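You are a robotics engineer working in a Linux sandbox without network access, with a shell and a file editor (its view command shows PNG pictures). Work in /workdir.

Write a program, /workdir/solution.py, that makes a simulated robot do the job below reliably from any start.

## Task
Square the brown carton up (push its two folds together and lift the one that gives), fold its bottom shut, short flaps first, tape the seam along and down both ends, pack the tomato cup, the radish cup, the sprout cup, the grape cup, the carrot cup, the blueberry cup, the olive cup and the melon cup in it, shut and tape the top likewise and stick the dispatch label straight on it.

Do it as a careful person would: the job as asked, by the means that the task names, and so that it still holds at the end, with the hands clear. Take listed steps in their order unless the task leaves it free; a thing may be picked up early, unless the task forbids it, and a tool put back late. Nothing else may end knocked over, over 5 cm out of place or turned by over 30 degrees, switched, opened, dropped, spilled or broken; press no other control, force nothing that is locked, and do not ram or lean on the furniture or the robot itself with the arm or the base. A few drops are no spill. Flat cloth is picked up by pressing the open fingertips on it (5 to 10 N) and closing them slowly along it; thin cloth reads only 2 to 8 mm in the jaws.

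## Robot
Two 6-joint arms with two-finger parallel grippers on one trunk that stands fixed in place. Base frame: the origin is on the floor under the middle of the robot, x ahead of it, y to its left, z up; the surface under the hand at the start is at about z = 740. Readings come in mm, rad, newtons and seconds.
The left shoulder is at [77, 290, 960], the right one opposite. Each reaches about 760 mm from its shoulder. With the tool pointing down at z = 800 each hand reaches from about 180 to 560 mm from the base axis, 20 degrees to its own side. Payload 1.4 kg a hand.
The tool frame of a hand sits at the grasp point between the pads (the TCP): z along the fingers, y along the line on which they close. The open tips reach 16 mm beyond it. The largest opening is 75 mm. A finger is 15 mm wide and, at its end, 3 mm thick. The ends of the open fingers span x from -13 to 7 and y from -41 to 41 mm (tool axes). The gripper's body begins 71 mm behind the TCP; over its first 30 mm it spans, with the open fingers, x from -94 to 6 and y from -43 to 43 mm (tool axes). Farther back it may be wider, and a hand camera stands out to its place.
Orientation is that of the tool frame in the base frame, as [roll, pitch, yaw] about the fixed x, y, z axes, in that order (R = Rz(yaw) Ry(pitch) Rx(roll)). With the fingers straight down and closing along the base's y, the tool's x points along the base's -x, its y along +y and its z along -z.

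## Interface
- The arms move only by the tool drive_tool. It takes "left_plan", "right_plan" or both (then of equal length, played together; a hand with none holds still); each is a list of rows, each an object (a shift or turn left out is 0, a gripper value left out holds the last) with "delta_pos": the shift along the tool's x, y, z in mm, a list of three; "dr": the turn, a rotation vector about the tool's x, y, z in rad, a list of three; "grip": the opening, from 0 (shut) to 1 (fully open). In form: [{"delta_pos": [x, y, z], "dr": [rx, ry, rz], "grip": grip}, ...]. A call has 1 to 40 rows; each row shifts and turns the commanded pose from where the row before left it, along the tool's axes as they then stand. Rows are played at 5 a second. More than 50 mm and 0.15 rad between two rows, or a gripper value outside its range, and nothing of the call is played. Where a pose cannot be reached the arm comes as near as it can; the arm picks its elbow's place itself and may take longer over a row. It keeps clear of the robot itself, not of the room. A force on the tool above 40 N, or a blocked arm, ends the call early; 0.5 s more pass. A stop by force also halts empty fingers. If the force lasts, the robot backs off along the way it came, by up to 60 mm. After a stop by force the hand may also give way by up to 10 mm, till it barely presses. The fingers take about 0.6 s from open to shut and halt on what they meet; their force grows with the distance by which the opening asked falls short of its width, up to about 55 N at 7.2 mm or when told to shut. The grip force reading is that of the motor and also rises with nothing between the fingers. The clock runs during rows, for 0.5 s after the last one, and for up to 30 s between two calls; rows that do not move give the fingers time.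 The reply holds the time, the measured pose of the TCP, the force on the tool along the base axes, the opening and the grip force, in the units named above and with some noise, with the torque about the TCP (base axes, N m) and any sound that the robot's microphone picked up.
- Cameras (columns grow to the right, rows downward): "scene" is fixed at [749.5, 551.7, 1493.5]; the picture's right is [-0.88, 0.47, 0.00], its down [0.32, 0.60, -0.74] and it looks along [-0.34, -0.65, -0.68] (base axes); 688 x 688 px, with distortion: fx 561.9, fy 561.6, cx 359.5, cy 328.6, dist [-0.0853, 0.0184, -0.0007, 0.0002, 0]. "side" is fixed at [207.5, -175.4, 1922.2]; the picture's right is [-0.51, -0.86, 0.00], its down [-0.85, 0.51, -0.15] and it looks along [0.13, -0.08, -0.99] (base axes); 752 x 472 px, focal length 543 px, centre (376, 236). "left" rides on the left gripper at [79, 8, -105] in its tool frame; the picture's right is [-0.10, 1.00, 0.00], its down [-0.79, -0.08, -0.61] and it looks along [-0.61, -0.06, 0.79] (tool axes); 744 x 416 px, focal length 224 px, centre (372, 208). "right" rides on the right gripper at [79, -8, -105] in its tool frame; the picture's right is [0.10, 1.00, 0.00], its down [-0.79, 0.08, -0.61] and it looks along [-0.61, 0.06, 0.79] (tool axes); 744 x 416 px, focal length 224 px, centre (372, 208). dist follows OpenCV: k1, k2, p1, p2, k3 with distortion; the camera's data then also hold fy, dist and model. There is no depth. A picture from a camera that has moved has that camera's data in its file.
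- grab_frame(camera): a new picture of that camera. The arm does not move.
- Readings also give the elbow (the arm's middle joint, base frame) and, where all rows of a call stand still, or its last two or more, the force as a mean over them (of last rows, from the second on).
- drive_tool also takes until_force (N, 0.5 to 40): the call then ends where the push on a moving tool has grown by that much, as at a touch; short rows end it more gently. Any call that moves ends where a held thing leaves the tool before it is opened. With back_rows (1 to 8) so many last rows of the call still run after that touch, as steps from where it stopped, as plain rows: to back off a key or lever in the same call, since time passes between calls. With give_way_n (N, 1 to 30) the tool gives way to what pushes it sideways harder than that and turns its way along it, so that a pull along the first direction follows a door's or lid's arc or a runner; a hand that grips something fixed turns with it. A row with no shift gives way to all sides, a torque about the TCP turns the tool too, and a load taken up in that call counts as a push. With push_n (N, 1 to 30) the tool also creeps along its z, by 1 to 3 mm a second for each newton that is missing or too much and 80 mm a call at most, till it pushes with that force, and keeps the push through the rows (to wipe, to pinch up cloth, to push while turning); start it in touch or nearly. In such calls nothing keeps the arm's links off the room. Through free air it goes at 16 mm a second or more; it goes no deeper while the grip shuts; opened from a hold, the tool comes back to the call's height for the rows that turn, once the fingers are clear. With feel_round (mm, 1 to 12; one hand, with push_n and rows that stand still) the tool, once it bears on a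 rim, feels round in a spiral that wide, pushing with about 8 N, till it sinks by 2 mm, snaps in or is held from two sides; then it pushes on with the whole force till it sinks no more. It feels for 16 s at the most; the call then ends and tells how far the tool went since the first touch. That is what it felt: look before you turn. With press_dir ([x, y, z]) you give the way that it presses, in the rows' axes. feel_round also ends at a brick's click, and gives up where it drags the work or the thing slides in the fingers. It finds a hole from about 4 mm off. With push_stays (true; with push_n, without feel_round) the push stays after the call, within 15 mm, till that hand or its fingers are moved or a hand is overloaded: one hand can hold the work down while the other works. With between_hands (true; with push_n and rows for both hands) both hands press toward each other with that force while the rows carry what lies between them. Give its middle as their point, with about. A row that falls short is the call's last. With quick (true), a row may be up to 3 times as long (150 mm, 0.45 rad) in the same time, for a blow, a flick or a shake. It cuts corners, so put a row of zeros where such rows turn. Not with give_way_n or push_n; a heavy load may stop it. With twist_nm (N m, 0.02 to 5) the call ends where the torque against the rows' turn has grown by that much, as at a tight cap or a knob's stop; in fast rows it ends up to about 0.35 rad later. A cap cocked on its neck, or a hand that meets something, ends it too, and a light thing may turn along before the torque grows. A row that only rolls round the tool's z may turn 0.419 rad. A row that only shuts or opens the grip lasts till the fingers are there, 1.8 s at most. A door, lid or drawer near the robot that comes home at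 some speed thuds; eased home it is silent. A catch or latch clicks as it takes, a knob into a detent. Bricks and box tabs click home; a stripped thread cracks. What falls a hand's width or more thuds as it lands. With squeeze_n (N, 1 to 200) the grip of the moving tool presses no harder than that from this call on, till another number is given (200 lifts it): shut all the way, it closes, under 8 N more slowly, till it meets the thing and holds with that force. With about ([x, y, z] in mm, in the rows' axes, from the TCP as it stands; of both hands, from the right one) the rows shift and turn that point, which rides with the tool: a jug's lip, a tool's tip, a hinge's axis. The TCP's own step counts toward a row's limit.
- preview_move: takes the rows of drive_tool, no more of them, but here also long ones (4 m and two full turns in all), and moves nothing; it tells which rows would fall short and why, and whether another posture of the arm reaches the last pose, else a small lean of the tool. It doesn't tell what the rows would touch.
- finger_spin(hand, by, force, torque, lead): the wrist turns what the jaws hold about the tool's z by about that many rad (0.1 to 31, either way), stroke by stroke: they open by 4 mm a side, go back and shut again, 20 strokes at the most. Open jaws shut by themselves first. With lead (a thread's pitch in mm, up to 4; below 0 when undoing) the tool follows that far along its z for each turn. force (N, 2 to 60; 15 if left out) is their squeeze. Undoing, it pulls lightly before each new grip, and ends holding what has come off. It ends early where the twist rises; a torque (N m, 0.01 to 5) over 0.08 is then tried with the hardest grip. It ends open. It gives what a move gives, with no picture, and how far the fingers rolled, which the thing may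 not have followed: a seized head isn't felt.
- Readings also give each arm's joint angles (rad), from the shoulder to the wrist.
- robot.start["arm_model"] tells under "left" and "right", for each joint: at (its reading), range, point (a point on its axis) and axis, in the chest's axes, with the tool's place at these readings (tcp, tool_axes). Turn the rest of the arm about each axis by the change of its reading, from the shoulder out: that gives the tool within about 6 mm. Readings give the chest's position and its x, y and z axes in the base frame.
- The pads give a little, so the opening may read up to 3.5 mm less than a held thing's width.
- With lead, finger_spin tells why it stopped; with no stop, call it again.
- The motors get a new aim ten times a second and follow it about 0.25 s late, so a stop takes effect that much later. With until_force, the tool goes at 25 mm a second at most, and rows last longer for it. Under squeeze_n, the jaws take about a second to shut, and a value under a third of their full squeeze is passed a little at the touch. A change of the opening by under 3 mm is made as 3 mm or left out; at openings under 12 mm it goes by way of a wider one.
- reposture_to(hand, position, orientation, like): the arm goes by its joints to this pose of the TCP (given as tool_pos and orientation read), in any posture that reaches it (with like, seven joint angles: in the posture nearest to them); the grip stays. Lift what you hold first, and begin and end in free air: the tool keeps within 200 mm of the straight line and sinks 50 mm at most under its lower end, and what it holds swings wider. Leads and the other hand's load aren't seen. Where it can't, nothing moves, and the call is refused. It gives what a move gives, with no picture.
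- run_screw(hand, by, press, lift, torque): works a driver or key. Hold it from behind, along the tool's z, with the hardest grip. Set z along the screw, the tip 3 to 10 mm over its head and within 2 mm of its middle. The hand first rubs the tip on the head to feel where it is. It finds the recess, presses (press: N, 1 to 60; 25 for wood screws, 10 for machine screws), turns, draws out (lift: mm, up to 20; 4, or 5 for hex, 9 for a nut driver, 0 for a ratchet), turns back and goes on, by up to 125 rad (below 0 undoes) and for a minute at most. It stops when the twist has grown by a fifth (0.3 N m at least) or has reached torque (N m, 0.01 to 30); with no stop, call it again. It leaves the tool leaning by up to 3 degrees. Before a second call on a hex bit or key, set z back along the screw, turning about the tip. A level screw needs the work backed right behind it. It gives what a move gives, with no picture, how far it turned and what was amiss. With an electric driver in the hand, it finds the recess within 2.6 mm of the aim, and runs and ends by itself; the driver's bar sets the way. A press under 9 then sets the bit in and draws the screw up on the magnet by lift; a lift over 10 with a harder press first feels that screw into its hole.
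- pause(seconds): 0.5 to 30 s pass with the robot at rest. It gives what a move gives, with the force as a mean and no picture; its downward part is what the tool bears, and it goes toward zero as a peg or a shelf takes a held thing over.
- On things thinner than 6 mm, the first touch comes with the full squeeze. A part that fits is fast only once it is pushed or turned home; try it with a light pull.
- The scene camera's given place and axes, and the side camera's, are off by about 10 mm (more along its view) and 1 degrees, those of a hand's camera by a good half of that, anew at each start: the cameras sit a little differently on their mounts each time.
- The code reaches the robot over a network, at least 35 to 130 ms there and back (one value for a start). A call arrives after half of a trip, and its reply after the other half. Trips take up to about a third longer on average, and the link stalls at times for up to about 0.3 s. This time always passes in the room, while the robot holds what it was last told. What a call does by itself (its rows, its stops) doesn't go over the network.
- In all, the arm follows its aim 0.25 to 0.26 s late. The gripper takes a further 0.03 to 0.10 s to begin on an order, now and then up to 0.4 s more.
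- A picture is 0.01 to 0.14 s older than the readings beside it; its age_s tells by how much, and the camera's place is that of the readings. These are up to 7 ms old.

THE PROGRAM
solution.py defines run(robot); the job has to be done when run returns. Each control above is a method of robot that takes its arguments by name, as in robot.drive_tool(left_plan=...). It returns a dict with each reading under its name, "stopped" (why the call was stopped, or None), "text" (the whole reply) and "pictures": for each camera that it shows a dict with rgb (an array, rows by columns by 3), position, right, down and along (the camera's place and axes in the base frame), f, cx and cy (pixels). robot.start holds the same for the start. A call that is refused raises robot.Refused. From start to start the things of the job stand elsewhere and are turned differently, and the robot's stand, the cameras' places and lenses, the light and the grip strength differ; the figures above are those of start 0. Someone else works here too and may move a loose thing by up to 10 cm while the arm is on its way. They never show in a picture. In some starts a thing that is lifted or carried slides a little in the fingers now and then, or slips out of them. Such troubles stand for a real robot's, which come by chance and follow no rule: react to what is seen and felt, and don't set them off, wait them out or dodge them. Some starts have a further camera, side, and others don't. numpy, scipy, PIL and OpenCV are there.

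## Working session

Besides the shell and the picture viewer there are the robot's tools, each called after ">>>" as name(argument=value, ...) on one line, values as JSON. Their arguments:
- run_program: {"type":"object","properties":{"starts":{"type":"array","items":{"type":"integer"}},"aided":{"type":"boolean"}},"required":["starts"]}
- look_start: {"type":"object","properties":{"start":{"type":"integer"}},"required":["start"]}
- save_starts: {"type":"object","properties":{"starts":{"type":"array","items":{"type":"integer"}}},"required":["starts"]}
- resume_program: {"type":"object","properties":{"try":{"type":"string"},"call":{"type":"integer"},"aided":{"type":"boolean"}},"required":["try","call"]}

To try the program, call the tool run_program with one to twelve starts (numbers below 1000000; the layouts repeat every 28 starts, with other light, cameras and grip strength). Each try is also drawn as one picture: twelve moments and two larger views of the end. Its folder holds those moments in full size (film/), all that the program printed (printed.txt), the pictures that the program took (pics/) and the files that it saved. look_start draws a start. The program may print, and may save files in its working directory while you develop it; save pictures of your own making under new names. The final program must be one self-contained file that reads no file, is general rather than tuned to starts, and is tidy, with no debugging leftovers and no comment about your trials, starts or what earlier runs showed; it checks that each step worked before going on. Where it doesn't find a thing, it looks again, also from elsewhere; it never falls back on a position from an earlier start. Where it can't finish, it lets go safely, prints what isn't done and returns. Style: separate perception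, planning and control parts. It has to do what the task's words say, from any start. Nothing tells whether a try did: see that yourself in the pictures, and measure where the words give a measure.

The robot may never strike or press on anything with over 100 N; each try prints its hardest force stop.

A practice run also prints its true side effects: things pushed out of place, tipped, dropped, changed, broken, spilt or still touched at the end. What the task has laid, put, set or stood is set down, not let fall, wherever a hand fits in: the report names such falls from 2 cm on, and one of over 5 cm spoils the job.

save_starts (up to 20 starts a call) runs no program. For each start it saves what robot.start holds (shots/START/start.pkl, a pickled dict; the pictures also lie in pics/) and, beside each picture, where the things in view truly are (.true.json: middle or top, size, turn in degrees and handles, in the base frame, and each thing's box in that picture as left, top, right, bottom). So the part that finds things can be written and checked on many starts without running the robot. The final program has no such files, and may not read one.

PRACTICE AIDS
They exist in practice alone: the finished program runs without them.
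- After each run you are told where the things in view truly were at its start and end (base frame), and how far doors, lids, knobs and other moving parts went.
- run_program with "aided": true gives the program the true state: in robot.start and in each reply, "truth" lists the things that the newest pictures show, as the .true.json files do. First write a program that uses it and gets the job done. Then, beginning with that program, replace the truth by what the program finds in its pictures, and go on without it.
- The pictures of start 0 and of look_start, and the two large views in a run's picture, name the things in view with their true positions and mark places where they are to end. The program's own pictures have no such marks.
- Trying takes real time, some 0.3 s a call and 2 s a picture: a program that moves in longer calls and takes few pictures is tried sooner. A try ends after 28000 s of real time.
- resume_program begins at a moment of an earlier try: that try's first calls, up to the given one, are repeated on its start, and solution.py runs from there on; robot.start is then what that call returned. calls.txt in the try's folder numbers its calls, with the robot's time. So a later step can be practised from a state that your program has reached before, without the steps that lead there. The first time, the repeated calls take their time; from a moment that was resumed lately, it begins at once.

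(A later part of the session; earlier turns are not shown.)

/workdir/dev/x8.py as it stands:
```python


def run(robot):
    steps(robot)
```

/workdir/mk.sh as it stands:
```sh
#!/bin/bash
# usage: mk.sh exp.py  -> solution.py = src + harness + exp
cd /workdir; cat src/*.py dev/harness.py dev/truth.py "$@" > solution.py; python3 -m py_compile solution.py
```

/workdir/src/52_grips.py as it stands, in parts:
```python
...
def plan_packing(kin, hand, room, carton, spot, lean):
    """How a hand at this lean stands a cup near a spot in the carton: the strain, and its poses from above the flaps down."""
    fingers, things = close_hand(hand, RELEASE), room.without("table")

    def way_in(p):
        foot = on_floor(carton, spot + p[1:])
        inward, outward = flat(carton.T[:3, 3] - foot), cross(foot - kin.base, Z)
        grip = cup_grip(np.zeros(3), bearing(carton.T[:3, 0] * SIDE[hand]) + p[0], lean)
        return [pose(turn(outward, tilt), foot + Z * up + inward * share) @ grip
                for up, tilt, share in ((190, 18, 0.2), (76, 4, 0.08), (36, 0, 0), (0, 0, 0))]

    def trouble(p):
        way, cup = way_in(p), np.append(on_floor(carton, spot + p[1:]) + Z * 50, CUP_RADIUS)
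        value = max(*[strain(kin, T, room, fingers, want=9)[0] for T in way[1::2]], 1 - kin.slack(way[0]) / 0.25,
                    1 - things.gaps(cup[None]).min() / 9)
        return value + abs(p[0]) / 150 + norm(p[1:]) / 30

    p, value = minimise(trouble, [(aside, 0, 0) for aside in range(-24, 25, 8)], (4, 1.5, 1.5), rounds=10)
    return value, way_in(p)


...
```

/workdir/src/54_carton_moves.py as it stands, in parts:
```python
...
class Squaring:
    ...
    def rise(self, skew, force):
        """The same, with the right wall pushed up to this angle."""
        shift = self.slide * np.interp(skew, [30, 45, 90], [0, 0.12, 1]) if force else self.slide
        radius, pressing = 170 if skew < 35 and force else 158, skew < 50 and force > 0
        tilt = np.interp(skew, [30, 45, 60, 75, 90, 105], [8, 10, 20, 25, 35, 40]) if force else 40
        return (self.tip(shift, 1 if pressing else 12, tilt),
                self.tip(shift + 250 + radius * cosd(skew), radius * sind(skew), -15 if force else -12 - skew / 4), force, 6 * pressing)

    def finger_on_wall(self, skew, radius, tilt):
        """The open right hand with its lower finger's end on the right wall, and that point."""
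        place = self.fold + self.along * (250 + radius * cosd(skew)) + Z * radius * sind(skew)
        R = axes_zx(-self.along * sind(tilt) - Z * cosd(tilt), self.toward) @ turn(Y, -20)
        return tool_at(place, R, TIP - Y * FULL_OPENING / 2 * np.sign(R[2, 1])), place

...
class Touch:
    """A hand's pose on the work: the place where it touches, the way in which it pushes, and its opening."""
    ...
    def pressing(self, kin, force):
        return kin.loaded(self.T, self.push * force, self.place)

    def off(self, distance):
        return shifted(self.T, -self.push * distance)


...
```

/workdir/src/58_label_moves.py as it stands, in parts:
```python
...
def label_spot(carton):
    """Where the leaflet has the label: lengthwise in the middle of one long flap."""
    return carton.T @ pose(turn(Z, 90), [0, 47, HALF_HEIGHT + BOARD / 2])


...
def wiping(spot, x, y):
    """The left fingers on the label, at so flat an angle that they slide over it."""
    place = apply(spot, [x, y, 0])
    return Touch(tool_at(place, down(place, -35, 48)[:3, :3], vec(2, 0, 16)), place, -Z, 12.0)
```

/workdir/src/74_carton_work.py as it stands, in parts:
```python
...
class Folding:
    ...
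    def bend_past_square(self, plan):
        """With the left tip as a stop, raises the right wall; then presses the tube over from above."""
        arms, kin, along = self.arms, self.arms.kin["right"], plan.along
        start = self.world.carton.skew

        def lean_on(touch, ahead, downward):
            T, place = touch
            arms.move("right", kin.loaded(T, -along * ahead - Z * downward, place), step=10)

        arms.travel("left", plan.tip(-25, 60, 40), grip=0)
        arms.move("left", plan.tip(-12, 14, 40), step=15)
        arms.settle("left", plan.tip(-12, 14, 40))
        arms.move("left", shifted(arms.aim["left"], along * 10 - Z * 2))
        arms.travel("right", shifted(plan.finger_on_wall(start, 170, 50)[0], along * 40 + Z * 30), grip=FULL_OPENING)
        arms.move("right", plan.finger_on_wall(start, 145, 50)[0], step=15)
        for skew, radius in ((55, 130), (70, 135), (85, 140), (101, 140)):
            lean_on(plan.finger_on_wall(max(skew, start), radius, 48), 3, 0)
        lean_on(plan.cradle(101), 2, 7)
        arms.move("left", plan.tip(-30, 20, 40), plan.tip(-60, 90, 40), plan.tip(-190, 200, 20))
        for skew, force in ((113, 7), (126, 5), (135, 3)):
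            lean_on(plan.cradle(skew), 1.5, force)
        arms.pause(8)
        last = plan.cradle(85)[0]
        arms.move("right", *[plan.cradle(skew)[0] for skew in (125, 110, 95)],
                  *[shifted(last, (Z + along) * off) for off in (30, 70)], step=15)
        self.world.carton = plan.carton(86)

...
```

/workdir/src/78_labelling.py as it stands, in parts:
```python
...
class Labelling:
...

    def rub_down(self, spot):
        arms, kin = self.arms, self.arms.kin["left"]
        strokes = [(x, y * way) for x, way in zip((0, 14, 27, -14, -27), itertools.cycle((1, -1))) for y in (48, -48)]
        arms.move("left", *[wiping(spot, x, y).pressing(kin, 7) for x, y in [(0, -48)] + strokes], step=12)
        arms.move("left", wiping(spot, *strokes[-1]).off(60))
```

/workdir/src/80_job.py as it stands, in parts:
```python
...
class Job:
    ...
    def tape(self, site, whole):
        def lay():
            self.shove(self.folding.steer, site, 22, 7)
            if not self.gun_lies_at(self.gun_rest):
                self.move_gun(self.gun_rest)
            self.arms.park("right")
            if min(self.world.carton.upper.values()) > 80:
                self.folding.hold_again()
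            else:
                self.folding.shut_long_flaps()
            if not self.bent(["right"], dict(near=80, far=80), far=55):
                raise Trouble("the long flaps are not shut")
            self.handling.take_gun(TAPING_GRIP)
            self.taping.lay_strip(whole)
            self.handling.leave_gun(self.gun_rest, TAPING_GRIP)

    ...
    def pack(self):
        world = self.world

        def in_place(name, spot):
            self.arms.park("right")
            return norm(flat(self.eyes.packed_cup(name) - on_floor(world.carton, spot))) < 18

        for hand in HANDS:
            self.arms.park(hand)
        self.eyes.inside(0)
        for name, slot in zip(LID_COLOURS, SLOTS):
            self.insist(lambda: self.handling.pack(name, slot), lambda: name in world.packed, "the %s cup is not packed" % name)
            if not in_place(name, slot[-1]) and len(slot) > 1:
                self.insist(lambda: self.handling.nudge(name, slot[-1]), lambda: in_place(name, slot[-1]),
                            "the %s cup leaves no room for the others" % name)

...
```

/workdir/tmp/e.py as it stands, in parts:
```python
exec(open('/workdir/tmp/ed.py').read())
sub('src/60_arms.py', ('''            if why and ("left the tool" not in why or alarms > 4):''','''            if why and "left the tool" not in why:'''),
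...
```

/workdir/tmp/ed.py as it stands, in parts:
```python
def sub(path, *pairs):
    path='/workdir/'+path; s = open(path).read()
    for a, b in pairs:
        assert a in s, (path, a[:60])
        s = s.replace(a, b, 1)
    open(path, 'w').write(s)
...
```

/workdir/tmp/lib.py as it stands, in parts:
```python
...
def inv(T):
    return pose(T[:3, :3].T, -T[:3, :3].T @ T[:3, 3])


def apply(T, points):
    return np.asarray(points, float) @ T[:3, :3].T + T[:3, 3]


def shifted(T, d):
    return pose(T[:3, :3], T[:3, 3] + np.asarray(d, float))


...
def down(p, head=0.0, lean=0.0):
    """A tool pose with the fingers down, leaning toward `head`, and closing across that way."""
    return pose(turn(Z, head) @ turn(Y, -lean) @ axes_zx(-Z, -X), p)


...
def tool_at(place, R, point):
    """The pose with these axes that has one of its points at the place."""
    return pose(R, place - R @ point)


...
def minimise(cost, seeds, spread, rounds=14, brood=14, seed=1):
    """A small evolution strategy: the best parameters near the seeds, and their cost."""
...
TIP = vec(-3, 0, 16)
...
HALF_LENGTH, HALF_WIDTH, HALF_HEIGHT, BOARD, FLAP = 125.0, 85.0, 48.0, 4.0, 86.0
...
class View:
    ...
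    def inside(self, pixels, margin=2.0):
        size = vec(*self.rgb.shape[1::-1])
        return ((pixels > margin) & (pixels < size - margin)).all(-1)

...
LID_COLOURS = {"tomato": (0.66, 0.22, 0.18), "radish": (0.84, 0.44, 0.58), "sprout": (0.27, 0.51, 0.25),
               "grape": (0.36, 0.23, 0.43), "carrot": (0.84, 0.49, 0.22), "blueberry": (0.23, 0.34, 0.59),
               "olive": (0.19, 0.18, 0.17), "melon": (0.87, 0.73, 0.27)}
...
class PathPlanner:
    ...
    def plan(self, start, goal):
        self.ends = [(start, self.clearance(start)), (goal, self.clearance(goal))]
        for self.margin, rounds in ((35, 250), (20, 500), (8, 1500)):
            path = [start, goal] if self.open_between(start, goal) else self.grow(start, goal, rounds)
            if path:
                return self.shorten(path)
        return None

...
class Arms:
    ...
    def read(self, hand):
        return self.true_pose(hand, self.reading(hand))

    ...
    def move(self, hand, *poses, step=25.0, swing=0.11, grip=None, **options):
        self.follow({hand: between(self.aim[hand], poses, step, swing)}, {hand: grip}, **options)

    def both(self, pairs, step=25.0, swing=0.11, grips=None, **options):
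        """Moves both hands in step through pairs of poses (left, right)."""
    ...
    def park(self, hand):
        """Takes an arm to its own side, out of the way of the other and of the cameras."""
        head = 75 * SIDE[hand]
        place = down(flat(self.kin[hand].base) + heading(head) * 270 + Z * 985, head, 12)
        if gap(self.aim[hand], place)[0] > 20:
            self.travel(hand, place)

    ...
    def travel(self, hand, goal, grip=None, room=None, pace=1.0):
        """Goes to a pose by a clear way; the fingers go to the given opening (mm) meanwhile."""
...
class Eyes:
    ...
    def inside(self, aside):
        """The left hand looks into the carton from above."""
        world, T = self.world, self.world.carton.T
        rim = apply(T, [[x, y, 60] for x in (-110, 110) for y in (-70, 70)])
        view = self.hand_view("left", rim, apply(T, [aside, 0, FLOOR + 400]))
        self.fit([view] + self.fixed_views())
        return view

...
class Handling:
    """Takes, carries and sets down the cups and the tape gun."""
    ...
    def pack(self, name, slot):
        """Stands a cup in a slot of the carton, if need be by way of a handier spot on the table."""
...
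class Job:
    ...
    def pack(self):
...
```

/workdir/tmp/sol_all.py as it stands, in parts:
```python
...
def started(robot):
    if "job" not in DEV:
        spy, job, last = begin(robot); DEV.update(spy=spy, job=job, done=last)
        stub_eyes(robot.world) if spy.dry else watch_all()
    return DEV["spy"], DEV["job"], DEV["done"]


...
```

```bash
cd /workdir && cat > tmp/e1.py <<'EOF'
exec(open('/workdir/tmp/ed.py').read())
sub('src/54_carton_moves.py',
 ("radius, pressing = 170 if skew < 35 and force else 158, skew < 50 and force > 0",
  "radius, pressing = 170 if skew < 35 and force else np.interp(skew, [70, 90], [158, 146]), skew < 50 and force > 0"))
sub('src/74_carton_work.py',
 ("shifted(plan.finger_on_wall(start, 170, 50)[0], along * 40 + Z * 30)", "shifted(plan.finger_on_wall(start, 170, 50)[0], along * 40 + Z * 5)"))
sub('src/52_grips.py',
 ("minimise(trouble, [(aside, 0, 0) for aside in range(-24, 25, 8)], (4, 1.5, 1.5), rounds=10)",
  "minimise(trouble, [(aside, x, 0) for aside in range(-24, 25, 8) for x in (-10, 0, 10)], (4, 1.5, 1.5), rounds=10)"))
sub('src/80_job.py',
 ("if not in_place(name, slot[-1]) and len(slot) > 1:", "if not in_place(name, slot[-1]):"),
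 ("""            arms.park("right")
            self.labelling.rub_down(spot)
""", """            self.labelling.rub_down()
"""))
sub('src/78_labelling.py',
 ("""    def rub_down(self, spot):
        arms, kin = self.arms, self.arms.kin["left"]
""", """    def rub_down(self):
        \"\"\"The right hand holds the carton, which the strokes would drag along.\"\"\"
        arms, kin = self.arms, self.arms.kin["left"]
        carton = self.eyes.carton("right")
        spot, hold = label_spot(carton), steadying(carton)
        arms.travel("right", hold.off(30), grip=hold.opening)
        arms.move("right", hold.T, hold.pressing(arms.kin["right"], 14), step=8)
"""),
 ("pressing(kin, 7) for x, y in [(0, -48)] + strokes], step=12)\n        arms.move(\"left\", wiping(spot, *strokes[-1]).off(60))\n",
  "pressing(kin, 6) for x, y in [(0, -48)] + strokes], step=12)\n        arms.both([[wiping(spot, *strokes[-1]).off(up), hold.off(up)] for up in (3, 60)], step=15)\n        arms.park(\"right\")\n"))
open('src/58_label_moves.py','a').write('''

def steadying(carton):
    """The right fingers on the top of the shut carton, beside the tape at its right end."""
    place = apply(carton.T, [HALF_LENGTH - 18, -50, HALF_HEIGHT + BOARD / 2])
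    return Touch(tool_at(place, down(place, 55, 25)[:3, :3], TIP), place, -Z, 0.0)
''')
EOF
python3 tmp/e1.py; cat dry.sh; ./mk.sh dev/x8.py; ls runs/132_start332/*.pkl; ./dry.sh 132_start332 930 30
```

```text
#!/bin/bash
# dry.sh RUN CALL [lines]: dry run, shows warnings and the verdict
cd /workdir; python3 dev/fake.py $1 $2 > tmp/dry.txt 2>&1; rc=$?
grep -v "^$" tmp/dry.txt | grep "!!" | cut -c1-200 | head -5; tail -n ${3:-0} tmp/dry.txt | cut -c1-220
if [ $rc = 0 ]; then echo DRY OK; else grep -v '^ *[~^]*$' tmp/dry.txt | tail -n 6 | cut -c1-200; echo DRY FAIL; fi
runs/132_start332/ck_198_square_up.pkl
runs/132_start332/ck_212_stand_up.pkl
runs/132_start332/ck_390_seal_bottom.pkl
runs/132_start332/ck_419_turn_over.pkl
runs/132_start332/ck_58_survey.pkl
runs/132_start332/ck_680_pack.pkl
runs/132_start332/ck_913_seal_top.pkl
runs/132_start332/ck_930_gun_back.pkl
runs/132_start332/ck_93_ready_gun.pkl
runs/132_start332/ck_959_label.pkl
runs/132_start332/looks.pkl
runs/132_start332/moments.pkl
[label 963] t=1972
DRY OK
```

```bash
cd /workdir && cat > dev/x16.py <<'EOF'


def run(robot):
    spy, job, last = started(robot)
    _pack = Handling.pack
    Handling.pack = lambda self, name, slot: None if name in self.world.packed else _pack(self, name, slot)
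    job.pack()
    v = job.eyes.inside(0)
    for n in LID_COLOURS:
        t = getattr(v, "truth", {}).get(n + " cup")
        if t: print(n, apply(inv(job.world.carton.T), t["centre"]).round(), t["tilt"])
EOF
./mk.sh dev/x16.py
```

```text
(no output)
```

>>> resume_program(try="132_start330", call=547, aided=true)

```text
start 330: the program ran to its end; ended at 1318 s after 139 calls; force stops 1, the hardest at 49 N; side effects: none; picture: runs/133_start330/film.png
truly, at the start (base frame, mm): brown carton middle [393.0, 63.0, 742.0], turned -86.0 degrees; tomato cup middle [442.0, 456.0, 770.0], turned 161.0 degrees; brown carton inside top [351.0, 60.0, 828.0], turned -86.0 degrees; radish cup middle [458.0, -539.0, 770.0], turned -125.0 degrees; sprout cup middle [308.0, 353.0, 770.0], turned -139.0 degrees; grape cup middle [743.0, 318.0, 770.0], turned -127.0 degrees; carrot cup middle [571.0, 315.0, 770.0], turned -84.0 degrees; blueberry cup middle [494.0, 286.0, 770.0], turned -88.0 degrees; olive cup middle [412.0, 361.0, 770.0], turned -63.0 degrees; melon cup middle [525.0, 440.0, 770.0], turned -104.0 degrees; dispatch label middle [584.0, -497.0, 815.0], turned -110.0 degrees; brown carton back bottom flap middle [314.0, -113.0, 752.0], turned to 0.0 degrees (shut 90.0, open 0.0); brown carton front bottom flap middle [302.0, 57.0, 742.0], turned to 0.0 degrees (shut 90.0, open 0.0); brown carton left bottom flap middle [303.0, 97.0, 749.0], turned to 0.0 degrees (shut 90.0, open 0.0); brown carton back wall middle [406.0, -106.0, 752.0], turned to 178.0 degrees (shut 90.0, open 0.0); brown carton left wall middle [391.0, 103.0, 749.0], turned to 2.0 degrees (shut 90.0, open 0.0)
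truly, at the end (base frame, mm): brown carton middle [313.0, 57.0, 790.0], turned 84.0 degrees; tomato cup middle [467.0, 127.0, 777.0], turned -72.0 degrees; brown carton inside top [399.0, 47.0, 748.0], turned 84.0 degrees; radish cup middle [357.0, 147.0, 777.0], turned -74.0 degrees; sprout cup middle [445.0, -59.0, 777.0], turned 177.0 degrees; grape cup middle [334.0, -46.0, 777.0], turned 162.0 degrees; carrot cup middle [410.0, 86.0, 777.0], turned 144.0 degrees; blueberry cup middle [456.0, 34.0, 773.0], turned -177.0 degrees; olive cup middle [343.0, 50.0, 774.0], turned -166.0 degrees; melon cup middle [397.0, -4.0, 777.0], turned 140.0 degrees; dispatch label middle [584.0, -497.0, 815.0], turned -110.0 degrees; brown carton right top flap middle [413.0, 170.0, 877.0], turned to 0.4 degrees (shut 90.0, open 0.0); brown carton front top flap middle [318.0, 56.0, 881.0], turned to 7.4 degrees (shut 90.0, open 0.0); brown carton back top flap middle [483.0, 31.0, 881.0], turned to 1.4 degrees (shut 90.0, open 0.0); brown carton right wall middle [413.0, 170.0, 790.0], turned to 92.1 degrees (shut 90.0, open 0.0); brown carton left top flap middle [384.0, -81.0, 877.0], turned to 0.9 degrees (shut 90.0, open 0.0)
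truly, parts that move: brown carton back bottom flap turns from 90 (shut) to 0 (open) degrees: 0 at the start, -5.9 to 90.4 on the way, 90 at the end; brown carton front bottom flap turns from 90 (shut) to 0 (open) degrees: 0 at the start, -1.8 to 90.5 on the way, 90.1 at the end; brown carton left bottom flap turns from 90 (shut) to 0 (open) degrees: 0 at the start, 0 to 153.5 on the way, 89.8 at the end; brown carton back wall turns from 90 (shut) to 0 (open) degrees: 178 at the start, 45 to 178 on the way, 87.9 at the end; brown carton left wall turns from 90 (shut) to 0 (open) degrees: 2 at the start, 2 to 135 on the way, 92.1 at the end; brown carton left top flap turns from 90 (shut) to 0 (open) degrees: 0 at the start, 0 to 2 on the way, 0.9 at the end; brown carton front top flap turns from 90 (shut) to 0 (open) degrees: 0 at the start, -0.1 to 11.6 on the way, 7.4 at the end; brown carton back top flap turns from 90 (shut) to 0 (open) degrees: 0 at the start, -3.7 to 4.3 on the way, 1.4 at the end
resumed at 550 off 1.0
tomato [-89.  58. -16.] 0
radish [-97. -54. -16.] 0
sprout [ 98.  56. -16.] 0
grape [ 97. -55. -16.] 0
carrot [-42.   6. -16.] 0
blueberry [  4.  57. -20.] 0
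olive [  1. -57. -19.] 0
melon [ 49.   3. -16.] 0
```

```bash
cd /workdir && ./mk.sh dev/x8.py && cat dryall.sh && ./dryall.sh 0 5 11
```

```text
#!/bin/bash
# dryall.sh layouts...: dry runs, two at a time
cd /workdir; cp solution.py tmp/sol_all.py; export SOL=tmp/sol_all.py OMP_NUM_THREADS=1 OPENBLAS_NUM_THREADS=1
printf '%s\n' "$@" | xargs -P2 -I{} sh -c 'python3 dev/fake.py start {} > tmp/dry_{}.txt 2>&1'
for n in "$@"; do echo "$n: $(grep -c '!!' tmp/dry/$n/trace.txt) $( (grep -o '?? .*' tmp/dry/$n/trace.txt | cut -d: -f1,2; grep -o 'Trouble: the.*' tmp/dry_$n.txt) | sort | uniq -c | tr -s ' ' | tr '\n' ';' | cut -c1-250) $(grep -o 'FAILED.*' tmp/dry_$n.txt | cut -c1-120) $(tail -1 tmp/dry_$n.txt | grep -o 't=.*\|^[A-Za-z]*Error.*')"; done
0: 0   t=1467
5: 0   t=1408
11: 1   t=1421
```

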